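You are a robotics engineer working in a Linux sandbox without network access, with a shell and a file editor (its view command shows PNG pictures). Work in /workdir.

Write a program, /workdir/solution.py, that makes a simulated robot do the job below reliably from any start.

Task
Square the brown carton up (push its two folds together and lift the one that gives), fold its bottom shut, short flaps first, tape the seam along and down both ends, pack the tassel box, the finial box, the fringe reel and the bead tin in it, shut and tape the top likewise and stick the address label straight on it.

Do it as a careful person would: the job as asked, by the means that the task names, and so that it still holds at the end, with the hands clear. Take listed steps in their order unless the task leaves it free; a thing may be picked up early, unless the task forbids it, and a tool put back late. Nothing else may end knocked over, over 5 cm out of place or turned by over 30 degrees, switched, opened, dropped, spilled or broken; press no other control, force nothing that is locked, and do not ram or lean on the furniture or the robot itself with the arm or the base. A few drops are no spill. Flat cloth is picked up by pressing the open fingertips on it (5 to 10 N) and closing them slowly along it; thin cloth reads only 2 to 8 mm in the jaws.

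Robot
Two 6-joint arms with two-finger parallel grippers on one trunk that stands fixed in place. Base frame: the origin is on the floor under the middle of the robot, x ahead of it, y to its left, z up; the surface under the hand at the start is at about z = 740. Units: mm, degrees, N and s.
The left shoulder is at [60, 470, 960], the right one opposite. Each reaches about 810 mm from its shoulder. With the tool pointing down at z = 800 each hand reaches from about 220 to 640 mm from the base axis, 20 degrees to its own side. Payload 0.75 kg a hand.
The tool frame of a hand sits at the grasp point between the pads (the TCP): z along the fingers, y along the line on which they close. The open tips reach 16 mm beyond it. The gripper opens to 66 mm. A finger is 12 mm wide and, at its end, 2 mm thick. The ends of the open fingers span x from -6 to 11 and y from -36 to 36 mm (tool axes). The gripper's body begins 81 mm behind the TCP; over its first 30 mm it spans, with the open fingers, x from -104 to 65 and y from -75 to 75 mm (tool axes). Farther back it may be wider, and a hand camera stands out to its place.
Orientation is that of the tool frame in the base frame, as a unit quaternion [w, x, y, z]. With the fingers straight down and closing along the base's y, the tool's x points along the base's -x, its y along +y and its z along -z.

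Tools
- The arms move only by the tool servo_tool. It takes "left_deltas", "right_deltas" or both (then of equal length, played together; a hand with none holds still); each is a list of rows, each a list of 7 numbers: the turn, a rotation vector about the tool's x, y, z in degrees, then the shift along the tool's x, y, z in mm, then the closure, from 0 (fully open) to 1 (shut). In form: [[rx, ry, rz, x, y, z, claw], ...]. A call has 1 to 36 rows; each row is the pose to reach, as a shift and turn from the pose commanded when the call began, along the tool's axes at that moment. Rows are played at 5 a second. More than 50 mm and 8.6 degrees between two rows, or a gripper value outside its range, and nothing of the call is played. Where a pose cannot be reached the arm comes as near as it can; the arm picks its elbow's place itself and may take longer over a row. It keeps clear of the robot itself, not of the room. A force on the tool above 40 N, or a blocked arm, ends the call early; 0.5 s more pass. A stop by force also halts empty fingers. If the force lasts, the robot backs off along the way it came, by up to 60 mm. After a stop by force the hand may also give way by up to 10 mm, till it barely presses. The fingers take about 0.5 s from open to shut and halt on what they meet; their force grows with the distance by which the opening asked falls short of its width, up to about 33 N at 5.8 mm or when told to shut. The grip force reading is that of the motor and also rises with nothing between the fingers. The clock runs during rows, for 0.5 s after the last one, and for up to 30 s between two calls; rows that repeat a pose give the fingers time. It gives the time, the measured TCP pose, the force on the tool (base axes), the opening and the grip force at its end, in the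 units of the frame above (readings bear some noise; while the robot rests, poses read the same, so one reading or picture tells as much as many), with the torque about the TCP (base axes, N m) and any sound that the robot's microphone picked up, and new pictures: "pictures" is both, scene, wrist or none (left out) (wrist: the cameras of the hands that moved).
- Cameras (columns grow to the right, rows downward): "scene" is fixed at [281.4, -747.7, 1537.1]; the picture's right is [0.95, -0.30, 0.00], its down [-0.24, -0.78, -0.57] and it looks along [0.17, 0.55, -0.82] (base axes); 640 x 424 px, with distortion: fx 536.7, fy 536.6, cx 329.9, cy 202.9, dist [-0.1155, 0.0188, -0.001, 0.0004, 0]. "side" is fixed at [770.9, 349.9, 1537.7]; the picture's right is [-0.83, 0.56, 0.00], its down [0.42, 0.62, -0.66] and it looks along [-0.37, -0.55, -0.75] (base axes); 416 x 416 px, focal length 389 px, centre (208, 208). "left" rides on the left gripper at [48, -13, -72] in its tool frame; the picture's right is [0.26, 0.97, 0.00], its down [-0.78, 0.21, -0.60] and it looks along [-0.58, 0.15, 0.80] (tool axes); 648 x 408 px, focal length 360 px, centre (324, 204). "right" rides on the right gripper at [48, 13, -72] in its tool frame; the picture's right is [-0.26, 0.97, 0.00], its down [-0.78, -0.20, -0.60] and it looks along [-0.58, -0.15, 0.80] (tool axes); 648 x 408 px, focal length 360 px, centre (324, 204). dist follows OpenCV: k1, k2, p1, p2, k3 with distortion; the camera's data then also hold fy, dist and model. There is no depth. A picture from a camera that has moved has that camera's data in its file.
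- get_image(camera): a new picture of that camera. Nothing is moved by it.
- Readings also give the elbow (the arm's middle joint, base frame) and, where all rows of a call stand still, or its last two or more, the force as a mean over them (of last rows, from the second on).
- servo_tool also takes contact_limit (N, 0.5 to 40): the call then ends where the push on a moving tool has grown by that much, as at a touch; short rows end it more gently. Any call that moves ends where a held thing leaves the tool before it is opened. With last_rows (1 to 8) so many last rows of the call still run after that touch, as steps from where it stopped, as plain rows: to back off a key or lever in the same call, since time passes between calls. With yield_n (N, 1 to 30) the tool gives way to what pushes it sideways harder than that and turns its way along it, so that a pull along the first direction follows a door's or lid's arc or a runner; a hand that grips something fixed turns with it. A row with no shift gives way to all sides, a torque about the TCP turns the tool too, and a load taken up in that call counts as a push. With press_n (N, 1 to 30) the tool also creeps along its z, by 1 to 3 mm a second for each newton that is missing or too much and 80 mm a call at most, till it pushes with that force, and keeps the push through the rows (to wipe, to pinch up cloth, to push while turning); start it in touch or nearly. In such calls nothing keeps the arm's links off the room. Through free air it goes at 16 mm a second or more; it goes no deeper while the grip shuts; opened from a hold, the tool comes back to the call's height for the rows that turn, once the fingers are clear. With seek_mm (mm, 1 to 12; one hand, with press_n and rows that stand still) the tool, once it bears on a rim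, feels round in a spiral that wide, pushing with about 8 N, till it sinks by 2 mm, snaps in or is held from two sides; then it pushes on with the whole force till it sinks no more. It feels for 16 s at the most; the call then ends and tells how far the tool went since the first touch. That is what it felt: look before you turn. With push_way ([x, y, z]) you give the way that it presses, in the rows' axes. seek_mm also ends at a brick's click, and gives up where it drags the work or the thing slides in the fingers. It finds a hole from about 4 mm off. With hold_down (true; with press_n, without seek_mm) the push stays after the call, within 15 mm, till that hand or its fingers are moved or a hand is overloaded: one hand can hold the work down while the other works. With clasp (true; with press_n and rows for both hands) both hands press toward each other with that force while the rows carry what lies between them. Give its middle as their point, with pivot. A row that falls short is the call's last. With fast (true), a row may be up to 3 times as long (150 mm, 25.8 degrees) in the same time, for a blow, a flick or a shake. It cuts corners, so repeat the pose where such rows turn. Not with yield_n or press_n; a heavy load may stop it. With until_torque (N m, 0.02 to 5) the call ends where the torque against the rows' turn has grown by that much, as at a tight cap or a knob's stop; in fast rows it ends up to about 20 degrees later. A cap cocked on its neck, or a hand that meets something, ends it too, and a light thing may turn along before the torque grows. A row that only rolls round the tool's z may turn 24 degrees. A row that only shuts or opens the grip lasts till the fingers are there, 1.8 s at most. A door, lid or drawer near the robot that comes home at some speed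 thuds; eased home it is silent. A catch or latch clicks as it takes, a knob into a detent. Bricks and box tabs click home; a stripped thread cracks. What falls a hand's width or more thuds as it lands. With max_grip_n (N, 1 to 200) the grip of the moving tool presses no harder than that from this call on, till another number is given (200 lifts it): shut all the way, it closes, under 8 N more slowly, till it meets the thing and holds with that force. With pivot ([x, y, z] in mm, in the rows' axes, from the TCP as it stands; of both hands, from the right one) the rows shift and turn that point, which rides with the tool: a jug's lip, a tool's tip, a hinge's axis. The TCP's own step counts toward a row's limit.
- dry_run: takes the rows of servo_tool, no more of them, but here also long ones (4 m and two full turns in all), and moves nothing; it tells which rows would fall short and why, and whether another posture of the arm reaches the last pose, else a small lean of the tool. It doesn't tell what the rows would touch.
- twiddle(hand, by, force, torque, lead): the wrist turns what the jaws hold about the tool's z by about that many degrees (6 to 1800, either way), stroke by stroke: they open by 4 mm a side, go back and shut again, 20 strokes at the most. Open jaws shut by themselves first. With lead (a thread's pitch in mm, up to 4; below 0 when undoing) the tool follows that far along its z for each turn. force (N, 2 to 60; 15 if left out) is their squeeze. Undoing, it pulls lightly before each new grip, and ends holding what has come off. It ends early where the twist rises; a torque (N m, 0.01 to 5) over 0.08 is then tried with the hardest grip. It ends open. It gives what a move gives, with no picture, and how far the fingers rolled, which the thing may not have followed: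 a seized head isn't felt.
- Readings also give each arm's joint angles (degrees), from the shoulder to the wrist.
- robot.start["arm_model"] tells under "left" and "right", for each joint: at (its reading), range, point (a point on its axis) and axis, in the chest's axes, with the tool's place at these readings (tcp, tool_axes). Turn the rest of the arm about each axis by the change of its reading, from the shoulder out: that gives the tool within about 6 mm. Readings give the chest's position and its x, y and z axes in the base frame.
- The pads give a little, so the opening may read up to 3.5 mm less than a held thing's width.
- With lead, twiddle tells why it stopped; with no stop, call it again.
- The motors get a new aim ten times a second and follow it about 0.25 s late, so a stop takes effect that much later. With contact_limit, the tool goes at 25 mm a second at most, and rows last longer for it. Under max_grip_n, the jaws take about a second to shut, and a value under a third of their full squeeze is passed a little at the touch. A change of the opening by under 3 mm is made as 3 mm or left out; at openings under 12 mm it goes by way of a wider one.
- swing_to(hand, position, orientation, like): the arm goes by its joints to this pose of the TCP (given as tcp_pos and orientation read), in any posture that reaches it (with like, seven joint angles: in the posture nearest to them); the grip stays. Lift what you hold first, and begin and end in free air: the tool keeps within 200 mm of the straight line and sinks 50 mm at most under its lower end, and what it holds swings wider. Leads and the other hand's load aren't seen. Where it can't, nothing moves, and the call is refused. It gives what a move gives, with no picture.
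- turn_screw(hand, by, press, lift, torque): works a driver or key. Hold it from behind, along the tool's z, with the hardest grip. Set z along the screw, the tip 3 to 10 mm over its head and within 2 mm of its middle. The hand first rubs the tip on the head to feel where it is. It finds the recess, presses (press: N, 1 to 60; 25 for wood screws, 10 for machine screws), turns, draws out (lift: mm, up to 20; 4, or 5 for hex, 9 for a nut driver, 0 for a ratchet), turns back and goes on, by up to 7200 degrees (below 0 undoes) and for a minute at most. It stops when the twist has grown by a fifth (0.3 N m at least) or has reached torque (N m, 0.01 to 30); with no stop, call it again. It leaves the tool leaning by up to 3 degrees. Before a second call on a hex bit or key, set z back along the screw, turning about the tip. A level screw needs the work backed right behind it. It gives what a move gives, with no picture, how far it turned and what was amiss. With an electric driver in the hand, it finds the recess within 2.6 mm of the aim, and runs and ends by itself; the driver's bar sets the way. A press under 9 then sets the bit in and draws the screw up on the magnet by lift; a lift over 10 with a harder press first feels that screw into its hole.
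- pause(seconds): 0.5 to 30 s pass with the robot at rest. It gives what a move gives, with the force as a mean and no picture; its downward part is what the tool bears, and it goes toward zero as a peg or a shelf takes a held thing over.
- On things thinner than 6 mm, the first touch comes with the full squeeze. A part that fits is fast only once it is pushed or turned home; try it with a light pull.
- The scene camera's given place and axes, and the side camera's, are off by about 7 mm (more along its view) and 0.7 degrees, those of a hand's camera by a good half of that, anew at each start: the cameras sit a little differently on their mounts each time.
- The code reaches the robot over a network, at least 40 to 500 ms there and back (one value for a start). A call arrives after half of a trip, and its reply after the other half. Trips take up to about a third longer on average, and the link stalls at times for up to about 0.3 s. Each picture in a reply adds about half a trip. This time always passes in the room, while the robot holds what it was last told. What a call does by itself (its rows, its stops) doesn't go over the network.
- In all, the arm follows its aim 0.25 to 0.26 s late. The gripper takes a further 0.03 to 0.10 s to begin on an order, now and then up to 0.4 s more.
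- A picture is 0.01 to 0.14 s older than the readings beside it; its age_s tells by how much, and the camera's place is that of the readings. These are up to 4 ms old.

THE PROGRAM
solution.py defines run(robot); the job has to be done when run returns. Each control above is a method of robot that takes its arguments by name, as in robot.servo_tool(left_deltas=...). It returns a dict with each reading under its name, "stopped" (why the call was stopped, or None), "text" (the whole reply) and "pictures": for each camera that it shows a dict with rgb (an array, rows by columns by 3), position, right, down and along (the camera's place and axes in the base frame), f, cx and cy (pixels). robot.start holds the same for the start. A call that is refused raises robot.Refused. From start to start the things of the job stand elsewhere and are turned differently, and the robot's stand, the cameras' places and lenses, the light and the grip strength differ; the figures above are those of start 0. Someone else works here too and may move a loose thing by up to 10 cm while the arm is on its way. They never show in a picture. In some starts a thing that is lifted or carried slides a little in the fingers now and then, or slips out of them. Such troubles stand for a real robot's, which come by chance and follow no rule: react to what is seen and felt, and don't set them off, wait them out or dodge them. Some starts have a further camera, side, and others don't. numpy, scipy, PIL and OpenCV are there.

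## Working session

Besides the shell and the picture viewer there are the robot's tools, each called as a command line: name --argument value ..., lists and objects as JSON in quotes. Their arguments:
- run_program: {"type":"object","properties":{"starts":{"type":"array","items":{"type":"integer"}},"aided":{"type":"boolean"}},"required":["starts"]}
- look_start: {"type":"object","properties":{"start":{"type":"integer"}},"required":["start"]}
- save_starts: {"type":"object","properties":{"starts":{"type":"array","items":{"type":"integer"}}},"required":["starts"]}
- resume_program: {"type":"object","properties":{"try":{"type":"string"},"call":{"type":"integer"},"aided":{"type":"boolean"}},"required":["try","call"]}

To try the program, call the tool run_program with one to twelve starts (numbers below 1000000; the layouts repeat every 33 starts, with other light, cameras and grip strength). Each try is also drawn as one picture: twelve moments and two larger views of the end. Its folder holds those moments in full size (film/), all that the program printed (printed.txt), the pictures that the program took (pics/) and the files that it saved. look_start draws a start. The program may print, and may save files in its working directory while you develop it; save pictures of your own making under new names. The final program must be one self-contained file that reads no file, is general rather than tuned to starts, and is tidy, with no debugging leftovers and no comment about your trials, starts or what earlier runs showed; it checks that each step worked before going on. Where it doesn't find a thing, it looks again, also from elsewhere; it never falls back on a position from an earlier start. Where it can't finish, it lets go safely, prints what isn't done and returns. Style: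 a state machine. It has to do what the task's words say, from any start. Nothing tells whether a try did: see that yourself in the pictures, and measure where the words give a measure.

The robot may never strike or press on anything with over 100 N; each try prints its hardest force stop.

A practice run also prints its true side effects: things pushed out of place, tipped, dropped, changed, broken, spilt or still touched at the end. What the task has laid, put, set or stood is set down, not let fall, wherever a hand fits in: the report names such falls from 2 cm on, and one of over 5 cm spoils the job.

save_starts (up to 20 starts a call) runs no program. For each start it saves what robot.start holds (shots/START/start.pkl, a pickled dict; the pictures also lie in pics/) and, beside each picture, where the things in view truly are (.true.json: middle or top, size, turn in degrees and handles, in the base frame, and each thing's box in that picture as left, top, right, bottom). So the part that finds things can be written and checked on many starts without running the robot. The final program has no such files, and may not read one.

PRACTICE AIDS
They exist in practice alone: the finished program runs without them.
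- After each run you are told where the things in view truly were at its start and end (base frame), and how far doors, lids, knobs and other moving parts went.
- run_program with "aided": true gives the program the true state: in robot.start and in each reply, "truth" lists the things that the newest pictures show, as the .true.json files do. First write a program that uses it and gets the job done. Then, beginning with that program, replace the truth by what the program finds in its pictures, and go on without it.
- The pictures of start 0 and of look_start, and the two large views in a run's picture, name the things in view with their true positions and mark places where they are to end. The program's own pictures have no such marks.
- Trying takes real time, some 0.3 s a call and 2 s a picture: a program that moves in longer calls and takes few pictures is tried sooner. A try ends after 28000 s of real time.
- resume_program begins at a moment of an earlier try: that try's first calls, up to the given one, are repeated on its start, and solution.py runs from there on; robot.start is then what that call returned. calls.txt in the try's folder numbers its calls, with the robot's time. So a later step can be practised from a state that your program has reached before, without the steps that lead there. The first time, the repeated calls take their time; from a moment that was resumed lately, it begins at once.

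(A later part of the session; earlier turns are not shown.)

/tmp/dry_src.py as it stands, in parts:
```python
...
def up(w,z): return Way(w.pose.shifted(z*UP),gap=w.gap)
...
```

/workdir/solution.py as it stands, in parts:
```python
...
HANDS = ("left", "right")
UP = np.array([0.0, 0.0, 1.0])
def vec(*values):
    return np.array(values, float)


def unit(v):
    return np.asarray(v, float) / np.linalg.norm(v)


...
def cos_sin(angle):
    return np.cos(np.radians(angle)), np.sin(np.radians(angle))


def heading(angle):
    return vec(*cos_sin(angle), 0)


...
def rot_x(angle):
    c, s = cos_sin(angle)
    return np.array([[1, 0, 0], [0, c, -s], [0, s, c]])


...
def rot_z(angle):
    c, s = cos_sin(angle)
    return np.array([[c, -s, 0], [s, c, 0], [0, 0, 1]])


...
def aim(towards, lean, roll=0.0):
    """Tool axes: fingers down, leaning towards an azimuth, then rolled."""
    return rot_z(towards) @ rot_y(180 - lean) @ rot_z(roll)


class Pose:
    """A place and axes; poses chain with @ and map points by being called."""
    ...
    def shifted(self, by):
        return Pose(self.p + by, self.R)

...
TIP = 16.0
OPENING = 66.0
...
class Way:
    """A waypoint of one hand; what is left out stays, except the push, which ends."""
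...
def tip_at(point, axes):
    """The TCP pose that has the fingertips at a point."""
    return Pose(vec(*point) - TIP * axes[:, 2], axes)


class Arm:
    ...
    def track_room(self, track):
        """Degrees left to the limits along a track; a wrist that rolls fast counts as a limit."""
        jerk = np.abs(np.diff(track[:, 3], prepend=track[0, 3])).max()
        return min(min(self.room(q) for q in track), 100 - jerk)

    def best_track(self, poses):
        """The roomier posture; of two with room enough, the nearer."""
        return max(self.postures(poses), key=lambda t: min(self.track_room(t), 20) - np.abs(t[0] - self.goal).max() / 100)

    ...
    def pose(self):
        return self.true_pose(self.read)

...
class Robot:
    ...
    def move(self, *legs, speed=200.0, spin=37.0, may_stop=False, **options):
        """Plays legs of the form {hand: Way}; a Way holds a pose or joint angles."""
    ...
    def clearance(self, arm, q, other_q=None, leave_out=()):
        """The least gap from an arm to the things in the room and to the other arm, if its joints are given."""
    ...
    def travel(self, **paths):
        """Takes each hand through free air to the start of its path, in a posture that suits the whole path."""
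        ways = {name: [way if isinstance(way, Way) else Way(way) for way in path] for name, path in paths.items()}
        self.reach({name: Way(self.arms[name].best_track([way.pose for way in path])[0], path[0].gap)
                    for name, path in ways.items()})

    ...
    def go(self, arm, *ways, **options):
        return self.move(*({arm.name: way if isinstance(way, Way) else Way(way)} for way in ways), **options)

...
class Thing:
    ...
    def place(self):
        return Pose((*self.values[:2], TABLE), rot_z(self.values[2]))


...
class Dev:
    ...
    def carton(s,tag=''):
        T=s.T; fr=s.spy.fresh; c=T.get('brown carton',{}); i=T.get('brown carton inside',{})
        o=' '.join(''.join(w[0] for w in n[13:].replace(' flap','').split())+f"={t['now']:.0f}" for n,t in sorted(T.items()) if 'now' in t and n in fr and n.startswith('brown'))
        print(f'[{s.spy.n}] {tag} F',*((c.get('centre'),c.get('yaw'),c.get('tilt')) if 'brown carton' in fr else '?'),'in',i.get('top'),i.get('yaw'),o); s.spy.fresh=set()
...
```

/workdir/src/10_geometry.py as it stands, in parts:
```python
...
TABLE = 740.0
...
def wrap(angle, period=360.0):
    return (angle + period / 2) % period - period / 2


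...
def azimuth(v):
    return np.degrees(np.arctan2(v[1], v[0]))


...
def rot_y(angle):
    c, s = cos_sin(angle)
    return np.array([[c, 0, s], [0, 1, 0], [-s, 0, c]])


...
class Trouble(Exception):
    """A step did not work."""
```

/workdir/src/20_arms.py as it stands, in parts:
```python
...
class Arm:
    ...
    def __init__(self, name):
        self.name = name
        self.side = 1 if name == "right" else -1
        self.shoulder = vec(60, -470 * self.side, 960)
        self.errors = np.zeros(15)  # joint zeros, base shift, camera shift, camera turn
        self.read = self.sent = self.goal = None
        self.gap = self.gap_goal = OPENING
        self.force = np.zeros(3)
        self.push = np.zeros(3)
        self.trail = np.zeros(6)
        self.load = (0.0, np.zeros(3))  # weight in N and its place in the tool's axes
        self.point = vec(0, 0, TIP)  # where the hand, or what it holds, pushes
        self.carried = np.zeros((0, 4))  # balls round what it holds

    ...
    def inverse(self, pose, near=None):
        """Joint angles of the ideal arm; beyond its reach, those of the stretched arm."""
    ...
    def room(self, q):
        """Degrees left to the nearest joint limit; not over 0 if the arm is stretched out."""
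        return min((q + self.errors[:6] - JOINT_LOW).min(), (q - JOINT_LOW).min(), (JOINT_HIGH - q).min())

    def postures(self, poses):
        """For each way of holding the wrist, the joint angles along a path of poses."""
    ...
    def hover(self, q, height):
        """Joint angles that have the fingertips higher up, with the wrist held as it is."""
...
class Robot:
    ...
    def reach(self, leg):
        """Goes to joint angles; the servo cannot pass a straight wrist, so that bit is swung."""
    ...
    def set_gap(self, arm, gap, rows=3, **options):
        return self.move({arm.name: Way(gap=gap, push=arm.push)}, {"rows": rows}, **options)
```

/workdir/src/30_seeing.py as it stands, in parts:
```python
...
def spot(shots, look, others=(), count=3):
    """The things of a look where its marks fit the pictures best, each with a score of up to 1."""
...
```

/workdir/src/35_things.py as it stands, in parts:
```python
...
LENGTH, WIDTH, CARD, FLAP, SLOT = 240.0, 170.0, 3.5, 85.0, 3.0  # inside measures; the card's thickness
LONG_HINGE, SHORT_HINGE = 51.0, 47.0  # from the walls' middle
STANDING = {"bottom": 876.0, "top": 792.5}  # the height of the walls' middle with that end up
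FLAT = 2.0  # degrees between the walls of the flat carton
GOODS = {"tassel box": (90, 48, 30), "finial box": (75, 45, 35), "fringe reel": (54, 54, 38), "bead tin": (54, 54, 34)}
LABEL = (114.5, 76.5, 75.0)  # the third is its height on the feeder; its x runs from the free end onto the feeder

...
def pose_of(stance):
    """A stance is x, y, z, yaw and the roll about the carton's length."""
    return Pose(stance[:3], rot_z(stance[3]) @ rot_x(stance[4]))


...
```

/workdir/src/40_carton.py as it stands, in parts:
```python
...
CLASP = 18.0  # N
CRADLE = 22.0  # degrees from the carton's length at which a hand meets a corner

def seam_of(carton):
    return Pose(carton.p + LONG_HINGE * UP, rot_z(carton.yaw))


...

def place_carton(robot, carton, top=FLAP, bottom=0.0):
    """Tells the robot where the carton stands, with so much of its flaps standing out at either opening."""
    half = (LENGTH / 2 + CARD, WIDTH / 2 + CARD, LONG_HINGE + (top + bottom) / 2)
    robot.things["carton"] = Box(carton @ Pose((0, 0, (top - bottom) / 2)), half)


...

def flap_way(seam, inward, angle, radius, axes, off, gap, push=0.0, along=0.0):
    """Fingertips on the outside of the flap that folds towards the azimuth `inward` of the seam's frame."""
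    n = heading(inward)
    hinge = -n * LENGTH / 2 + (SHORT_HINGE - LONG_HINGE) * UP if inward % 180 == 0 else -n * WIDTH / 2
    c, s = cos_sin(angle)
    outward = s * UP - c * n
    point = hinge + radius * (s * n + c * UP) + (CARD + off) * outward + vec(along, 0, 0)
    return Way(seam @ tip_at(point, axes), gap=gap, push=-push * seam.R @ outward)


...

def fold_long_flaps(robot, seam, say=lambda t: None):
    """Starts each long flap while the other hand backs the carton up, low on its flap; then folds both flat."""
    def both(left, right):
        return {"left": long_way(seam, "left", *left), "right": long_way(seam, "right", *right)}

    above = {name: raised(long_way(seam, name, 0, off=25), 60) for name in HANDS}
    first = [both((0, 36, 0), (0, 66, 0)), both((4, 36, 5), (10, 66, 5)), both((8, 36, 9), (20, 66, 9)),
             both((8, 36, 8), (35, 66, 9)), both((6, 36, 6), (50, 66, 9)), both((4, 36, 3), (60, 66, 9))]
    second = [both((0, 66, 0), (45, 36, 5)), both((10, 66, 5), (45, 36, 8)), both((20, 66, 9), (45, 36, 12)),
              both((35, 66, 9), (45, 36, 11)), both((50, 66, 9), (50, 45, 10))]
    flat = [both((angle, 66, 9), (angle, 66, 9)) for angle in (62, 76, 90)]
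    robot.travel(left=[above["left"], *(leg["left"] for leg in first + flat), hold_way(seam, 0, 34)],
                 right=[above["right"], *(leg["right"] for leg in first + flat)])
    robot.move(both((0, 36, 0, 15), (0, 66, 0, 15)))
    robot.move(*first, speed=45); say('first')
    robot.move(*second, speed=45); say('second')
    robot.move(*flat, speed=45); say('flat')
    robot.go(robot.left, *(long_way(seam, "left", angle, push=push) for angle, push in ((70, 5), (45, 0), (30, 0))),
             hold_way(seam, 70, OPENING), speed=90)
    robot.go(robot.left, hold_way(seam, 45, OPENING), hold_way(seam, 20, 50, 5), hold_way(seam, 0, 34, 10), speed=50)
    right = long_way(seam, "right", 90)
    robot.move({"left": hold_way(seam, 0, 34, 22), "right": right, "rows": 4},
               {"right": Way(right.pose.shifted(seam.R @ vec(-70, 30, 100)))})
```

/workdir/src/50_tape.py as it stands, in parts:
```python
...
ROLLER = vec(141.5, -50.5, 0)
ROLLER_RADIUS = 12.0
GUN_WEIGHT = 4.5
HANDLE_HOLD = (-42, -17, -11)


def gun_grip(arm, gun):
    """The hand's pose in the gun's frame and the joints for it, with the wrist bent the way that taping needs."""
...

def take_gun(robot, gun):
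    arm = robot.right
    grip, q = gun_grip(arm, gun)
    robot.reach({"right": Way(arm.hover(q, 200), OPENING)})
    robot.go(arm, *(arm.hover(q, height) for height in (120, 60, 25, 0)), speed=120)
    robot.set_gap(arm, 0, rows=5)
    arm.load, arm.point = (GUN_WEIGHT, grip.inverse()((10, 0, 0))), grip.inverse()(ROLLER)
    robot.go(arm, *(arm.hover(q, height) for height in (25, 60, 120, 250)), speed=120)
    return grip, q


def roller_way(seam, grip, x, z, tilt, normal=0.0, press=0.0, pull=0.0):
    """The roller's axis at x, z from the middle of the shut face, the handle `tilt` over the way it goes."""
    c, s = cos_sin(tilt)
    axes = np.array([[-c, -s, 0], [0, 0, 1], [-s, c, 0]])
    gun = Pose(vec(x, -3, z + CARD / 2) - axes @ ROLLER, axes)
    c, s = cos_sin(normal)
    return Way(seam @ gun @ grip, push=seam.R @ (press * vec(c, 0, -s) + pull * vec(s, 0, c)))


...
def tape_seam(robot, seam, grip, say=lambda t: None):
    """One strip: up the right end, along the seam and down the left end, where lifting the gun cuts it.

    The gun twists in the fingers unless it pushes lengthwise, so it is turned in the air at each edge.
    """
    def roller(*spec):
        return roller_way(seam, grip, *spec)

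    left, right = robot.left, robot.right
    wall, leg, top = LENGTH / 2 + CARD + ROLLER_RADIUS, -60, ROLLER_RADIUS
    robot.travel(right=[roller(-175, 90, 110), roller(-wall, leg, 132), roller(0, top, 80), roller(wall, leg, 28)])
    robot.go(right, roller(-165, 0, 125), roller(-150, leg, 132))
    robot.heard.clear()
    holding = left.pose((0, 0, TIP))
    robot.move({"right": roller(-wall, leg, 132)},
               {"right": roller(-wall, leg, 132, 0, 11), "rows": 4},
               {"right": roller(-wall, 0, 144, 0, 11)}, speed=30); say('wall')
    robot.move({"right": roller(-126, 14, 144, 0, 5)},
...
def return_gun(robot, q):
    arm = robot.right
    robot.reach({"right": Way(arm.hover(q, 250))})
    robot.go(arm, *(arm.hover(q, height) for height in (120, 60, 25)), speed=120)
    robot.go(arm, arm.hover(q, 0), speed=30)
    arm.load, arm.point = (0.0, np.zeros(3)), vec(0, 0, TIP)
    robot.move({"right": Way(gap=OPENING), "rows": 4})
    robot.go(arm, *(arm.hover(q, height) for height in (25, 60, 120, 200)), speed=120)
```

```bash
cd /workdir && for r in 024 049 050; do echo "#### $r"; awk '/^def run\(robot\)/{f=1} f' runs/${r}_start18/solution.py; done; cat runs/011_start18/printed.txt | cut -c1-220 | head -30;  cat runs/014_start18/printed.txt | cut -c1-220 | head -30
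```

```text
#### 024
def run(robot):
    d=Dev(robot,state=(23,113)); r=d.r; L,R=r.left,r.right
    K=lying(Pose((361,-154,0),rot_z(-1)),74); d.mem.update(K=K,th=74)
    o=dict(dy=12,beta=15,flip=1)
    r.move(both(K.shifted(vec(0,0,30)),20,20,out=35),two(K,out=30,**o)); d.pic('side',tag='ready'); d.save()
    r.move(two(K,**o),two(K,push=14,**o),speed=40); d.show(); d.pic('side',tag='clasp'); d.mem['held']=1
    K1=K.shifted(vec(20,70,95))
    r.move(two(K1,push=14,**o),speed=80); d.show(); d.pic('side',tag='lift'); d.save()
    def Kt(t): return Pose(K1.p+t*vec(15,0,0),rot_y(90*t)@K.R)
    r.move(*[two(Kt(t),push=14,**o) for t in np.linspace(0,1,7)[1:]],spin=30); d.show(); d.pic('side','scene',tag='turned'); d.save()
    K2=Pose((*Kt(1).p[:2],TABLE+136),Kt(1).R)
    r.move(two(K2,push=14,**o),speed=40); d.show(); d.pic('side',tag='down'); d.mem.update(K=K2,held=0,th=90)
    r.move(two(K2,out=30,**o),speed=40); d.pic('side','scene',tag='off'); d.save()


#### 049
def run(robot):
    d=Dev(robot,state=(45,213)); r=d.r; L,R=r.left,r.right
    r.things['feeder']=Box(Pose((566,130,777)),(59,60,38)); r.things['gun']=Box(Pose((459,-533,769),rot_z(5)),(155,65,29))
    for n in GOODS: note_good(r,n,true_good(d,n))
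    def say(t):
        if hasattr(d,'dry'): return
        d.show(); d.pic('side',tag=t)
    def at(K,tag):
        place_carton(r,K); setK(d,K,lb=90,rb=90,fb=90,bb=90); d.pic('side',tag=tag); d.save(); K=d.mem['K']=true_up(d,K); place_carton(r,K); return K
    K=P_(404,-118,876,132,180); place_carton(r,K); setK(d,K,lb=90,rb=90,fb=90,bb=90); d.mem['held']=1
    K2=P_(400,-130,876,100,180); slide_carton(r,K,K2,4,say); K=at(K2,'slid'); d.mem['held']=1
    import sys
    E=P_(385,-130,793,100,0.5)
    turn_carton(r,K,E,range(-30,31,10),(0,25),say); E=at(E,'up'); d.mem['held']=1
    if not hasattr(d,'dry') and abs(d.T['brown carton']['centre'][2]-793)>5: return
    P=P_(362,-75,793,112,0); slide_carton(r,E,P,4,say); E=at(P,'slid')
    r.travel(right=[tip_at((400,-400,950),aim(45,20))])
    for n in GOODS:
        print(n,pick(r,n,true_good(d,n)),L.gap); stow(r,n,E); d.pic('side','left',tag=n[:4]); goods(d); d.save()
    d.mem['held']=1; P=P_(400,-140,793,131,0); slide_carton(r,E,P,4,say); E=at(P,'slid'); goods(d)


#### 050
def run(robot):
    d=Dev(robot,state=(49,235)); r=d.r; L,R=r.left,r.right; E=d.mem['K']=true_up(d,d.mem['K']); place_carton(r,E)
    def say(t):
        if hasattr(d,'dry'): return
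        d.pic('side',tag=None); F=Pose((*E.p[:2],747),rot_z(E.yaw+180)).inverse(); i=d.T['brown carton inside']
        print(d.spy.n,t,'tip',F(L.pose((0,0,TIP))),'rail',F(L.pose((0,0,-96))),'gap',L.gap,'cart',F(i['top'])[:2],i['yaw'],*[f"{n[:4]} {F(d.T[n]['centre'])} {d.T[n]['yaw']:.0f} {d.T[n]['tilt']}" for n in GOODS if d.T[n]['centre'][1]<100 and n in d.spy.fresh]); d.spy.fresh=set()
    r.travel(right=[tip_at((400,-400,950),aim(45,20))])
    for n in GOODS:
        print(n,pick(r,n,true_good(d,n)),L.gap); stow(r,n,E,say if 'box' in n else lambda t:say(t) if t in('set','out') else 0); d.save(); E=d.mem['K']=true_up(d,E); place_carton(r,E)
    d.pic('side','left',tag='packed')
    d.mem['held']=1; P=P_(400,-140,793,131,0); slide_carton(r,E,P,4); d.pic('side',tag='slid'); goods(d); d.mem['K']=E=true_up(d,P); place_carton(r,E); d.save()


[52]  l tip [397.8  57.1 745.2] err [2.7 0.1 1.3] [ 0.1 -0.3 -0.1] F [-5.7  5.9  6.4] gap 0.0 j [ 40  41 100  72  28 -17]
[53] ready F [443.0, -68.0, 742.0] -88.0 0 in [398.0, -69.0, 828.0] -88.0 fb=0 ft=0 lb=1 lt=0 lw=12 rb=-0 rw=12
[55]  l tip [398.   56.8 744.1] err [ 2.9 -0.1  0. ] [-0.1 -0.2  0.2] F [-2.8  3.8  3.3] gap 0.0 j [ 40  41 100  72  28 -18]
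[55]  r tip [ 423.8 -317.3  847.5] err [ 0.8 -7.  -2.7] [-0.4  0.1 -0.4] F [-1.1 -4.3 -5.2] gap 66.0 j [ 16  14 113  18  48 -85]
[56] 40 F [444.0, -63.0, 742.0] -88.0 0 in [399.0, -64.0, 828.0] -88.0 bb=0 bw=140 fb=0 lb=1 lt=0 lw=40 rb=-0 rt=-0 rw=40
== checkpoint 56 
[57]  l tip [398.   57.2 743.1] err [ 2.9  0.2 -0.9] [ 0.  -0.2  0.3] F [-2.3  2.7  3. ] gap 0.0 j [ 40  41 100  72  28 -18]
[57]  r tip [ 424.2 -240.6  900.4] err [ 1.2 -6.4 -0.3] [-0.1 -0.  -0.5] F [-9.4 -6.8 -1.3] gap 66.0 j [ 26  13 102  15  56 -70]
[58] 70 F [444.0, -63.0, 742.0] -88.0 0 in [400.0, -65.0, 829.0] -88.0 bb=0 bt=0 bw=107 fb=0 lb=1 lt=0 lw=73 rb=1 rt=-0 rw=73
== checkpoint 58 
[59]  l tip [403.   61.4 743.1] err [ 7.8  4.4 -0.9] [ 0.  -0.2  1. ] F [-1.3  4.6  2.9] gap 0.0 j [ 39  41 100  72  28 -18]
[59]  r tip [ 429.2 -186.6  906.4] err [  6.1 -13.3  -0.5] [-1.2 -0.1 -1. ] F [ -9.  -11.9   0. ] gap 66.0 j [ 33  18  94  12  59 -61]
[60] 90 F [450.0, -77.0, 743.0] -88.0 1 in [400.0, -65.0, 829.0] -88.0 bb=0 bw=83 fb=0 lb=1 lt=0 lw=97 rb=4 rt=-0 rw=97
== checkpoint 60 
[61]  l tip [399.5  58.4 743.1] err [ 4.3  1.4 -0.9] [ 0.  -0.2  0.5] F [-2.   3.8  3.5] gap 0.0 j [ 40  41 100  72  28 -18]
[61]  r tip [ 425.4 -234.6  900.6] err [ 2.5 -0.5 -0.2] [0.2 0.1 0. ] F [10.9  5.4 -1.7] gap 66.0 j [ 27  14 102  15  57 -70]
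[62] 70 F [447.0, -62.0, 742.0] -87.0 0 in [400.0, -65.0, 829.0] -88.0 bb=0 bt=0 bw=106 fb=0 lb=1 lt=0 lw=74 rb=2 rt=-0 rw=74
== checkpoint 62 
[63]  l tip [398.4  58.1 742.2] err [ 3.4  1.  -1.8] [ 0.1 -0.1  0.4] F [-2.4  2.5  3. ] gap 0.0 j [ 40  41 100  72  28 -18]
[63]  r tip [ 424.9 -288.   873.8] err [1.8 1.3 2.6] [ 0.  -0.5 -0.1] F [2.7 1.  3.4] gap 66.0 j [ 20  13 109  17  52 -79]
[64] 50 F [446.0, -62.0, 742.0] -88.0 0 in [400.0, -65.0, 829.0] -88.0 bb=0 bt=0 bw=126 fb=0 lb=1 lt=0 lw=54 rb=2 rt=-0 rw=54
== checkpoint 64 
[65]  l tip [399.   57.6 742.6] err [ 3.9  0.6 -1.3] [ 0.1 -0.2  0.3] F [-1.4  3.5  3.3] gap 0.0 j [ 40  41 100  72  28 -18]
[65]  r tip [ 424.3 -329.4  827.1] err [ 1.2 -2.1  1.1] [-0.2 -0.4 -0.2] F [ 1.8 -1.1  4.8] gap 66.0 j [ 14  16 115  19  45 -89]
[66] 30 F [446.0, -62.0, 742.0] -88.0 0 in [401.0, -63.0, 829.0] -88.0 bb=0 bw=148 fb=0 lb=1 lt=0 lw=32 rb=1 rt=-0 rw=32
== checkpoint 66 
[67]  l tip [399.   57.6 742.6] err [ 3.9  0.6 -1.3] [ 0.1 -0.2  0.3] F [-1.8  2.4  2.7] gap 0.0 j [ 40  41 100  72  28 -18]
[67]  r tip [ 420.3 -406.2  854.3] err [-2.5  1.  -1.7] [0.1 0.7 0.2] F [ 0.5  1.2 -5.2] gap 66.0 j [  2  11 116  18  53 -99]
[68] off F [446.0, -62.0, 742.0] -88.0 0 in [401.0, -64.0, 828.0] -88.0 fb=0 ft=1 lb=1 lt=0 lw=29 rb=1 rw=29
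== checkpoint 68 
[84]  l tip [356.  -22.7 745.8] err [ 1.9 -0.1  1.8] [ 0.1 -0.3 -0.4] F [-3.3  5.9  3.5] gap 0.0 j [51 44 91 64 24 -1]
[84]  r tip [ 357.4 -405.4  760.4] err [-0.2 -3.9 -1.2] [-0.1  0.2 -0.5] F [ 3.2 -5.1  1.2] gap 60.5 j [ -5  20 134  44  35 -41]
== checkpoint 84 
[85]  l tip [356.9 -22.2 745.8] err [2.7 0.4 1.8] [ 0.1 -0.3 -0.3] F [-3.5  6.4  4.3] gap 0.0 j [51 44 91 64 24 -1]
[85]  r tip [ 357.5 -399.7  798.3] err [-0.2 -5.8 -1.3] [-0.4  0.1 -0.7] F [-1.7 -4.6 -6.5] gap 60.5 j [ -3  12 134  38  40 -32]
[86] 15 F [362.0, -144.0, 742.0] -91.0 0 in [317.0, -143.0, 829.0] -91.0 bb=0 bt=0 bw=164 lb=0 lt=0 lw=16 rb=0 rt=0 rw=16
== checkpoint 86 
[87]  l tip [356.6 -21.8 744.7] err [2.5 0.8 0.7] [ 0.2 -0.3 -0.4] F [-3.4  5.4  3.2] gap 0.0 j [51 45 91 64 24 -1]
[87]  r tip [ 359.  -362.4  862.1] err [ 0.7 -2.5 -0.8] [-0.4  0.  -0.3] F [-1.  -2.  -6.2] gap 60.3 j [  4   2 130  32  49 -16]
[88] 40 F [362.0, -144.0, 742.0] -91.0 0 in [318.0, -144.0, 829.0] -91.0 bb=0 bt=0 bw=138 lb=0 lt=0 lw=42 rb=0 rt=0 rw=42
== checkpoint 88 
[89]  l tip [356.6 -21.8 744.7] err [2.5 0.8 0.7] [ 0.2 -0.3 -0.4] F [-2.3  5.   2.5] gap 0.0 j [51 45 91 64 24 -1]
[89]  r tip [ 359.3 -290.   908.2] err [-0.3 -2.2 -2.2] [-0.  -0.1 -0.2] F [-0.3 -1.7 -5.2] gap 60.3 j [ 18  -2 124  29  52   2]
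[90] 70 F [362.0, -146.0, 743.0] -91.0 0 in [318.0, -145.0, 830.0] -91.0 bb=0 bt=0 bw=107 lb=0 lt=0 lw=73 rb=0 rt=0 rw=73
== checkpoint 90 
[91]  l tip [360.1 -19.7 744.7] err [5.8 2.9 0.7] [ 0.2 -0.3  0. ] F [-2.1  7.   3.4] gap 0.0 j [50 45 91 64 24 -1]
[91]  r tip [ 365.1 -231.1  912. ] err [ 4.4 -9.2 -4.4] [-1.1  0.3 -0.7] F [ -6.2 -10.4  -1.2] gap 60.7 j [ 28   3 117  26  50  14]
[92] 92 F [366.0, -181.0, 748.0] -91.0 1 in [321.0, -181.0, 835.0] -91.0 bb=0 bt=0 bw=72 lb=0 lt=0 lw=108 rb=0 rt=0 rw=108
== checkpoint 92 
[93]  l tip [359.  -19.9 743.7] err [ 4.8  2.6 -0.2] [ 0.3 -0.2 -0.1] F [-2.1  5.5  1. ] gap 0.0 j [50 45 91 64 24 -1]
[93]  r tip [ 362.6 -224.9  900.5] err [ 1.9 -1.6 -2.6] [-0.   0.  -0.6] F [-4.8 -5.2  4.1] gap 60.1 j [ 36   7 111   9  55  33]
[95] press F [363.0, -196.0, 747.0] -91.0 2 in [321.0, -181.0, 835.0] -91.0 bb=0 bt=0 bw=63 fb=0 lb=0 lt=0 lw=117 rb=0 rt=0 rw=117
[97] leftoff F [362.0, -195.0, 742.0] -91.0 0 in [321.0, -181.0, 835.0] -91.0 bb=0 bt=0 bw=66 fb=0 ft=0 lb=0 lw=114 rb=0 rt=0 rw=114
== checkpoint 97 
[98]  r tip [ 360.9 -147.   880.3] err [-0.9 -2.8 -9.5] [-1.2  0.9  0. ] F [-7.6 -8.2  0.4] gap 60.1 j [47 21 94  1 63 48]
[99] 120 F [361.0, -159.0, 742.0] -91.0 0 in [317.0, -159.0, 828.0] -91.0 bb=0 bt=0 bw=51 fb=0 ft=0 lw=129 rb=0 rt=0 rw=129
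== checkpoint 99 
   ! 100 servo_tool ['stopped in row 4 (right hand): the force on the tool passed its limit at 40 N (the readings are from after the stop); the commanded pose is now the measured one']
Traceback (most recent call last):
```

```bash
cd /workdir && python3 - <<'E'
import re
s=open('src/40_carton.py').read()
head=s[:s.index('def place_carton')]
tail=s[s.index('def flap_way'):]
head=head.replace('''def seam_of(carton):
    return Pose(carton.p + LONG_HINGE * UP, rot_z(carton.yaw))
''','''def seam_of(stance):
    return Pose(stance[:3] + LONG_HINGE * UP, rot_z(stance[3]))
''')
mid='''def drag_carton(robot, place, stops):
    """Presses on the middle of the flat carton and draws it over the table, its place going by these stops (x, y)."""
    def way(stop, height, push=0.0):
        point = place(((LENGTH - FLAT_LENGTH) / 2, 0, height)) + vec(*(stop - place.p[:2]), 0)
        return Way(tip_at(point, aim(30, 0)), OPENING, -push * UP)

    arm, start = robot.right, place.p[:2]
    robot.travel(right=[way(start, 60), way(start, 10), way(stops[-1], 10)])
    robot.go(arm, way(start, 11), way(start, 9, 9), *(way(stop, 9, 9) for stop in stops), way(stops[-1], 14), speed=60)
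    robot.go(arm, way(stops[-1], 70))


def square_carton(robot, place, wall):
    """Pushes the right fold against the left hand at the other one, lifts it and takes it well past upright.

    The creases give back about half of that.
    """
    def fold(angle, inset, up, lean=25.0, push=0.0):
        axes = aim(0, lean, 90)
        c, s = cos_sin(angle)
        lower_tip = vec(inset - LENGTH / 2 - WIDTH * c, 0, WIDTH * s + up - 2)
        return Way(place @ tip_at(lower_tip + 30 * np.sign(axes[2, 1]) * axes[:, 1], axes), 60, -push * UP)

    def stop(out, height):
        return Way(place @ tip_at((LENGTH / 2 + 4 + out, 10, 4 + height), aim(185, 38, -90)), 0)

    left, right = robot.left, robot.right
    lifting = [fold(angle, np.interp(angle, (70, 92), (10, 12)), np.interp(angle, (15, 70, 92), (3, 0, -4)))
               for angle in np.linspace(wall + 4, 92, 14)]
    over = [fold(92, 8, -10, 10, 10), *(fold(angle, 8, 3, 3, 10) for angle in (100, 108, 116, 124, 131))]
    robot.travel(left=[stop(30, 70), stop(0, 0)], right=[fold(wall, -15, 60), *lifting, *over])
    robot.move({"left": stop(11, 16), "right": fold(wall, -15, 16), "speed": 90},
               {"left": stop(8, 0), "right": fold(wall, -12, 1)}, {"left": stop(0, 0), "right": fold(wall, 8, 1)}, speed=40)
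    robot.go(right, *lifting[:2], speed=40)
    robot.go(right, *lifting[2:], over[0], speed=90)
    robot.go(left, stop(60, 20), stop(130, 150))
    robot.go(right, *over[1:], speed=70)
    robot.go(right, *(Way(over[-1].pose.shifted(place.R @ vec(-back, 0, up))) for back, up in ((5, 0), (70, 50), (110, 100))), speed=80)


def carry_carton(robot, start, end, height, way, styles, force, wide=25.0):
    """Takes the carton between both hands from one stance to the other; each hand holds in the style that suits it."""
    def worth(arm, style):
        track = arm.best_track([way(arm, carton, 0, *style) for carton in (first, *between[::2], last)])
        free = min(robot.clearance(arm, q, leave_out=("carton",)) for q in track)
        measures = vec(arm.track_room(track), 0.7 * free, np.abs(track[:, 4]).min() - 5)
        return min(*measures, 15) + np.minimum(measures, 40).sum() / 100

    def both(carton, push=0.0, out=0.0, **pace):
        poses = {name: way(arm, carton, out, *chosen[name]) for name, arm in robot.arms.items()}
        across = unit(poses["right"]((0, 0, TIP)) - poses["left"]((0, 0, TIP)))
        return {"left": Way(poses["left"], OPENING, push * across), "right": Way(poses["right"], OPENING, -push * across), **pace}

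    first, last = pose_of(start), pose_of(end)
    count = int(np.max(np.abs(end - start) / (14, 14, np.inf, 5.5, 5.5))) + 2
    between = [pose_of(vec(x, y, height, yaw, roll)) for x, y, _, yaw, roll in np.linspace(start, end, count)]
    chosen = {name: max(styles, key=lambda style: worth(arm, style)) for name, arm in robot.arms.items()}
    carrying = [both(carton, force) for carton in between]
    robot.travel(**{name: [leg[name] for leg in (both(first, out=wide), *carrying, both(last))] for name in HANDS})
    robot.move(both(first, speed=40), both(first, force, rows=3), both(between[0], force, speed=80), *carrying[1:],
               both(last.shifted(min(height - end[2], 15) * UP), force, speed=100), both(last, force, speed=30),
               both(last, rows=3), both(last, out=25, speed=50))


def turn_carton(robot, start, end, twists, spot, wide=25.0):
    """Clasps the carton at a spot (y, z) of its end walls, lifts it and turns it about its length.

    Only fingers that are nearly square to the wall bear on their rubber; the twists are about the carton's x.
    """
    def way(arm, carton, out, roll, twist):
        point = (-arm.side * (LENGTH / 2 + CARD + 1 + out), *spot)
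        downward = (carton.R @ rot_x(twist))[2, 2]
        return carton @ tip_at(point, rot_x(twist) @ aim(90 - 90 * arm.side, 90 - 12 * downward, roll))

    carry_carton(robot, start, end, 925, way, list(product((0, 180), twists)), CLASP, wide)


def slide_carton(robot, start, end):
    """Cradles two opposite corners of the standing carton between open fingers and slides it over the table."""
    def way(arm, carton, out, pitch, roll):
        hand = Pose(carton.p + 22 * UP, rot_z(carton.yaw + 90 + 90 * arm.side))
        c, s = cos_sin(CRADLE)
        corner = vec(LENGTH / 2 + CARD, -WIDTH / 2 - CARD, 0)
        point = corner + OPENING / 2 * vec(-s, c, 0) + (out + 6 * cos_sin(pitch)[1]) * heading(-CRADLE)
        return hand @ tip_at(point, aim(180 - CRADLE, 90 - pitch, roll))

    carry_carton(robot, start, end, start[2], way, list(product((15, 24, 32), (0, 180))), 4)


'''
tail=tail.replace(', say=lambda t: None','')
tail=re.sub(r"; say\('\w+'\)",'',tail)
open('src/40_carton.py','w').write(head+mid+tail)
s=open('src/50_tape.py').read()
s=s.replace(', say=lambda t: None',''); s=re.sub(r"; say\('\w+'\)",'',s)
s=s.replace('ROLLER_RADIUS, -60, ROLLER_RADIUS','ROLLER_RADIUS, -47, ROLLER_RADIUS')
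open('src/50_tape.py','w').write(s)
s=open('src/35_things.py').read()
s=s.replace("FLAT = 2.0  # degrees between the walls of the flat carton\n","FLAT = 2.0  # degrees between the walls of the flat carton\nFLAT_LENGTH = LENGTH + WIDTH\n")
open('src/35_things.py','w').write(s)
E
cat runs/051_start18/printed.txt | cut -c1-200 | head -60;  awk '/^def run\(robot\)/{f=1} f' runs/051_start18/solution.py
```

```text
[320] shorts F [463.0, -80.0, 792.0] -49.0 90 in [397.0, -137.0, 748.0] -49.0 bb=90 bt=-1 bw=92 fb=90 ft=1 lb=90 lt=89 lw=88 rb=90 rt=83 rw=88
    [('tass', [440.0, -101.0, 762.0], -50.0, 0), ('fini', [354.0, -172.0, 763.0], 131.0, 3), ('frin', [399.0, -139.0, 763.0], 70.0, 0), ('bead', [396.0, -139.0, 799.0], -124.0, 0)]
== checkpoint 320 
[326] first F [467.0, -75.0, 792.0] -47.0 90 in [397.0, -137.0, 748.0] -49.0 bb=90 bt=59 bw=90 fb=90 ft=10 lt=89 lw=90 rb=90 rt=88 rw=90
[328] second F [468.0, -77.0, 792.0] -48.0 90 in [397.0, -137.0, 748.0] -49.0 bb=90 bt=47 bw=90 fb=90 ft=33 lt=89 lw=90 rb=90 rt=87 rw=90
[330] flat F [468.0, -77.0, 792.0] -48.0 90 in [397.0, -137.0, 748.0] -49.0 bb=90 bt=90 bw=90 fb=90 ft=90 lb=90 lt=90 lw=90 rt=90 rw=90
[334] shut F [467.0, -77.0, 792.0] -47.0 90 in [397.0, -137.0, 748.0] -49.0 bb=90 bt=90 bw=90 fb=90 ft=90 lb=90 lt=90 lw=90 rt=90 rw=90
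== checkpoint 334 
== checkpoint 340 
   ! 343 servo_tool ['heard: rip, rip, snap, rip']
   ! 344 servo_tool ['heard: rip']
   ! 346 servo_tool ['heard: rip, rip, rip']
   ! 348 servo_tool ['heard: rip, rip, rip']
   ! 350 servo_tool ['heard: rip']
   ! 351 servo_tool ['heard: rip, snap, rip']
   ! 352 servo_tool ['heard: snap']
False
[353] taped F [467.0, -77.0, 792.0] -47.0 90 in [397.0, -137.0, 748.0] -49.0 bb=90 bt=90 bw=90 fb=90 ft=90 lb=90 lt=90 lw=90 rt=90
== checkpoint 353 
[359] gun F [467.0, -77.0, 792.0] -47.0 90 in [397.0, -137.0, 748.0] -49.0 bb=90 bt=90 bw=90 fb=90 ft=90 lb=90 lt=90 lw=90 rt=90
== checkpoint 359 
def run(robot):
    d=Dev(robot,state=(50,311)); r=d.r; L,R=r.left,r.right; E=d.mem['K']; d.mem['held']=0; S=d.mem['S']=seam_of(E)
    fold_short_flaps(r,S); d.pic('side','left','right',tag='shorts'); goods(d); d.save()
    E=d.mem['K']=true_up(d,E); S=d.mem['S']=seam_of(E); d.mem['fl']=dict(lt=88,rt=88)
    fold_long_flaps(r,S,lambda t:d.pic('side',tag=t)); d.pic('side',tag='shut'); d.save()
    d.mem['fl']=dict(lt=90,rt=90,ft=90,bt=90)
    E=d.mem['K']=true_up(d,E); S=d.mem['S']=seam_of(E); place_carton(r,E,0)
    r.things.pop('gun',None)
    grip,q=take_gun(r,Pose((459,-533,769),rot_z(5))); d.mem.update(grip=grip,q=q); d.save()
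    if hasattr(d,'dry'): R.carry={k:grip.inverse()(v) for k,v in gun_points().items()}
    print(tape_seam(r,S,grip,lambda t:None)); d.pic('side',tag='taped'); d.save()
    return_gun(r,q); R.carry={}; d.pic('side',tag='gun'); d.save()
```

```bash
cd /workdir && cat > src/60_goods.py <<'E'
# ---------------------------------------------------------------- the goods

GENTLE_GRIP, FULL_GRIP = 12, 200
HOLD_DEPTH = 25.0  # how far the fingertips reach down a good's sides
HOLD_LEAN = 15.0
FLOOR = TABLE + 2 * CARD


def good_way(name, place, above=0.0, gap=None, tilt=0.0):
    return Way(place @ tip_at((0, 0, GOODS[name][2] - HOLD_DEPTH + above), aim(0, HOLD_LEAN + tilt)), gap=gap)


def best_hold(robot, name, place):
    """The good's place, turned so that the fingers are clear of its neighbours and the wrist has room."""
    def worth(turned):
        track = max(arm.postures([good_way(name, turned, above).pose for above in (0, 65)]), key=lambda track: track[0][4])
        free = min(robot.clearance(arm, track[0], robot.right.goal, leave_out=(name, "table")), 15)
        return min(arm.track_room(track), 15) + 2 * free - abs(wrap(turned.yaw + 60)) / 30

    arm = robot.left
    length, width, _ = GOODS[name]
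    return max((place @ Pose((0, 0, 0), rot_z(angle)) for angle in range(0, 360, 180 if length > width else 15)), key=worth)


def hover_over(robot, name, place):
    hold = best_hold(robot, name, place)
    robot.travel(left=[good_way(name, hold, 65, OPENING), good_way(name, hold)])
    return hold


def pick(robot, name, hold):
    """Takes a good from under the left hand and lifts it a little."""
    arm = robot.left
    length, width, height = GOODS[name]
    robot.go(arm, good_way(name, hold, 40), good_way(name, hold), speed=70)
    robot.move({"left": Way(gap=0)}, {"rows": 5}, max_grip_n=GENTLE_GRIP)
    robot.go(arm, good_way(name, hold, 60), speed=100)
    if abs(arm.gap - width) > 6:
        robot.go(arm, good_way(name, hold), speed=60)
        raise Trouble(f"the {name} is not in the fingers")
    arm.carried = np.array([(x, 0, TIP - HOLD_DEPTH + height / 2, width * 0.6) for x in (-length / 4, length / 4)])


def let_go(robot, arm, gap):
    arm.empty()
    arm.gap_goal = arm.gap
    robot.move({arm.name: Way(gap=gap)}, {"rows": 3}, max_grip_n=FULL_GRIP)


def put(robot, name, place):
    arm = robot.left
    hold = best_hold(robot, name, place)
    robot.travel(left=[good_way(name, hold, 55), good_way(name, hold)])
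    robot.move({"left": good_way(name, hold, 10), "speed": 100}, {"left": good_way(name, hold, -2), "speed": 30})
    let_go(robot, arm, OPENING)
    robot.go(arm, good_way(name, hold, 65), speed=100)


def shove(robot, floor, side, width):
    """Pushes a box from the middle to a long wall with the back of an opening finger; the hand keeps to the middle."""
    def way(across, height, gap):
        axes = rot_x(side * np.degrees(np.arctan2(across, 112))) @ aim(0, HOLD_LEAN)
        return Way(floor @ tip_at((0, side * across, height), axes), gap=gap)

    start, end = -1 - width / 2, WIDTH / 2 - width - 34
    robot.go(robot.left, way(0, 50, None), way(start, 50, 0), way(start, 12, 0), speed=65)
    robot.move({"left": way(end, 12, 52), "rows": 10}, {"rows": 1}, {"left": way(0, 50, 40), "speed": 70})


def stow(robot, name, stance):
    """Sets the good that is held into the carton.

    The boxes go along the long walls and the round goods on one another between them,
    which leaves the short flaps room to be bent down inside.
    """
    arm = robot.left
    floor = Pose((*stance[:2], FLOOR), rot_z(stance[3] + 180))
    side = {"tassel box": 1, "finial box": -1}.get(name, 0)
    level = {"fringe reel": -CARD, "bead tin": GOODS["fringe reel"][2] - CARD}.get(name, 0)
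    place = floor @ Pose((0, 5 * side if side else -1.5, level))
    column = [good_way(name, place, above, tilt=above * 0.07) for above in np.linspace(215 - level, 12, 5)]
    robot.travel(left=column)
    robot.go(arm, *column[1:], speed=90)
    robot.go(arm, good_way(name, place, -2), speed=30)
    let_go(robot, arm, arm.gap + 12)
    if side:
        shove(robot, floor, side, GOODS[name][1])
    robot.go(arm, *(Way(way.pose) for way in column[-2::-1]), speed=120)
E
cat > src/70_label.py <<'E'
# ---------------------------------------------------------------- the label
# The label's frame: origin amid it, x along it from the end that stands out over the feeder, z up.

LABEL_HOLD = 14.0  # how far the fingertips reach onto the free end
LABEL_PITCH = 12.0
LABEL_SPOT = Pose((8, -41, CARD / 2), rot_z(180))  # in the seam's frame: on the far long flap, along the seam


def label_grip(robot, label, spot):
    """The left hand's pose in the label's frame: one finger over its free end and one under it."""
    def worth(grip):
        path = [label, label @ Pose((-55, 0, 8)), label @ Pose((-80, 0, 110)), spot.shifted(90 * UP)]
        track = arm.best_track([place @ grip for place in path])
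        free = min(robot.clearance(arm, q, leave_out=("table", "label")) for q in track)
        return min(arm.track_room(track), free, 15) - abs(azimuth(grip.R[:, 2])) / 20

    arm = robot.left
    return max((tip_at((LABEL_HOLD - LABEL[0] / 2, 0, 0), rot_y(LABEL_PITCH) @ aim(skew, 90, roll))
                for skew, roll in product(range(-50, 31, 10), (90, -90))), key=worth)


def label_way(label, grip, back, up, gap=None):
    return Way(label @ Pose((-back, 0, up)) @ grip, gap)


def take_label(robot, label, grip, spot):
    """Peels the label off its feeder and brings it over the spot."""
    arm = robot.left
    robot.travel(left=[label_way(label, grip, *step) for step in ((35, 0, 26), (0, 0), (80, 110))])
    robot.go(arm, label_way(label, grip, 0, 0), speed=40)
    robot.set_gap(arm, 0, rows=4)
    robot.go(arm, label_way(label, grip, 55, 8), label_way(label, grip, 75, 35), speed=40)
    robot.go(arm, label_way(label, grip, 80, 110), label_way(spot, grip, 0, 90), speed=95)


def stick_label(robot, spot, grip):
    """Lays the label down; the right hand pins its far end while the left one slips out, then dabs it on."""
    def dab(along, height, push=0.0):
        return Way(spot @ tip_at((along, 0, height + 3), aim(180, 30)), gap=40, push=-push * UP)

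    left, right = robot.left, robot.right
    robot.travel(right=[dab(90, 90), dab(-45, 0)])
    robot.go(left, label_way(spot, grip, -2, 50), label_way(spot, grip, 0, 22), speed=40)
    robot.go(right, dab(44, 25), speed=100)
    robot.move({"right": dab(44, 0)}, {"right": dab(44, 0, 7), "rows": 3},
               {"left": label_way(spot, grip, 0, 28, 14), "rows": 3},
               {"left": label_way(spot, grip, 30, 28)}, {"left": label_way(spot, grip, 60, 45)}, speed=30)
    robot.go(left, label_way(spot, grip, 110, 110), speed=100)
    legs = []
    for here, there in ((44, 22), (22, 0), (0, -22), (-22, -44)):
        legs += [{"right": dab(here, 10), "rows": 2}, {"right": dab(there, 10)}, {"right": dab(there, 0, 7), "rows": 3}, {"rows": 1}]
    robot.move(*legs, {"right": dab(-44, 10), "rows": 2}, {"right": dab(-30, 70)}, speed=70)
E
python3 - <<'E'
s=open('/workdir/src/20_arms.py').read()
s=s.replace('''        self.load = (0.0, np.zeros(3))  # weight in N and its place in the tool's axes
        self.point''','''        self.empty()

    def empty(self):
        self.load = (0.0, np.zeros(3))  # weight in N and its place in the tool's axes
        self.point''')
open('/workdir/src/20_arms.py','w').write(s)
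s=open('/workdir/src/50_tape.py').read()
a=s.index('def take_gun'); b=s.index('def roller_way')
s=s[:a]+'''def hover_over_gun(robot, gun):
    arm = robot.right
    _, q = gun_grip(arm, gun)
    robot.reach({"right": Way(arm.hover(q, 200), OPENING)})
    robot.go(arm, arm.hover(q, 130), arm.hover(q, 75), speed=120)


def take_gun(robot, gun):
    """Takes the gun from under the right hand; gives the grip and the joints at which it lay."""
    arm = robot.right
    grip, q = gun_grip(arm, gun)
    robot.go(arm, *(arm.hover(q, height) for height in (60, 25, 0)), speed=100)
    robot.set_gap(arm, 0, rows=5)
    if abs(arm.gap - HANDLE_WIDTH) > 5:
        raise Trouble("the tape gun is not in the fingers")
    in_hand = grip.inverse()
    arm.load, arm.point = (GUN_WEIGHT, in_hand((10, 0, 0))), in_hand(ROLLER)
    arm.carried = np.column_stack([in_hand(GUN_BALLS[:, :3]), GUN_BALLS[:, 3]])
    robot.go(arm, *(arm.hover(q, height) for height in (25, 60, 120, 250)), speed=120)
    return grip, q


'''+s[b:]
s=s.replace('''HANDLE_HOLD = (-42, -17, -11)
''','''GUN_HEIGHT = 29.0  # of its frame over the table
GUN_BALLS = np.array([(35, 10, 0, 56), (100, -25, 0, 36), (140, -50, 0, 26), (-90, -17, 0, 18), (-138, -17, 0, 18)])
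HANDLE_HOLD = (-42, -17, -11)
HANDLE_WIDTH = 22.0
''')
s=s.replace('''    arm.load, arm.point = (0.0, np.zeros(3)), vec(0, 0, TIP)
    robot.move({"right": Way(gap=OPENING), "rows": 4})
''','''    let_go(robot, arm, OPENING)
''')
open('/workdir/src/50_tape.py','w').write(s)
E
grep -h "gap" runs/04[0-5]_start18/printed.txt | grep -o "gap [0-9.]*" | sort | uniq -c | sort -k1 -n -r | head; sed -n 60,100p src/50_tape.py
```

```text
     22 gap 21.8
      3 gap 22.2
      3 gap 22.0
      1 gap 25.5
    """One strip: up the right end, along the seam and down the left end, where lifting the gun cuts it.

    The gun twists in the fingers unless it pushes lengthwise, so it is turned in the air at each edge.
    """
    def roller(*spec):
        return roller_way(seam, grip, *spec)

    left, right = robot.left, robot.right
    wall, leg, top = LENGTH / 2 + CARD + ROLLER_RADIUS, -47, ROLLER_RADIUS
    robot.travel(right=[roller(-175, 90, 110), roller(-wall, leg, 132), roller(0, top, 80), roller(wall, leg, 28)])
    robot.go(right, roller(-165, 0, 125), roller(-150, leg, 132))
    robot.heard.clear()
    holding = left.pose((0, 0, TIP))
    robot.move({"right": roller(-wall, leg, 132)},
               {"right": roller(-wall, leg, 132, 0, 11), "rows": 4},
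               {"right": roller(-wall, 0, 144, 0, 11)}, speed=30)
    robot.move({"right": roller(-126, 14, 144, 0, 5)},
               {"right": roller(-116, 26, 138)}, speed=30)
    along = seam.R[:, 0]
    seam = seam.shifted(along * 0.6 * np.clip((left.pose((0, 0, TIP)) - holding) @ along, -12, 12))
    robot.go(right, roller(-112, 27, 84), roller(-111, 23, 84))
    robot.move({"right": roller(-111, top, 84, 90, 6), "rows": 5}, {"rows": 2},
               {"right": roller(-10, top, 80, 90, 6, 1)}, speed=40)
    longer = (seam.inverse() @ right.pose @ grip.inverse())(ROLLER)[2] - top - CARD / 2
    grip = grip.shifted(vec(-np.clip(longer, -6, 6), 0, 0))
    robot.go(left, hold_way(seam, 30, 34), steady_way(seam, 30), steady_way(seam, 0), speed=100)
    robot.move({"left": steady_way(seam, 0, 22), "rows": 3}, {"right": roller(110, top, 78, 90, 7, 1)},
               {"right": roller(128, 9, 78, 90, 7, 1)}, {"right": roller(146, 6, 78)}, speed=40)
    robot.go(right, roller(146, -4, 18))
    robot.move({"right": roller(wall, -4, 18), "rows": 2},
               {"right": roller(wall, -4, 18, 180, 11), "left": steady_way(seam, 0, 22, 2), "rows": 5}, {"rows": 2}, speed=30)
    robot.move({"right": roller(wall, leg, 28, 180, 11)}, {"rows": 2}, speed=30)
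    unbroken = "rip" in robot.heard and "snap" not in robot.heard
    robot.move({"right": roller(148, leg + 5, 32), "left": steady_way(seam, 0, 10), "rows": 3},
               {"right": roller(168, -20, 45)}, {"right": roller(165, 45, 55)}, {"right": roller(90, 110, 70)},
               {"right": roller(-20, 140, 85), "left": steady_way(seam, 80)}, speed=120)
    return unbroken


def return_gun(robot, q):
    arm = robot.right
```

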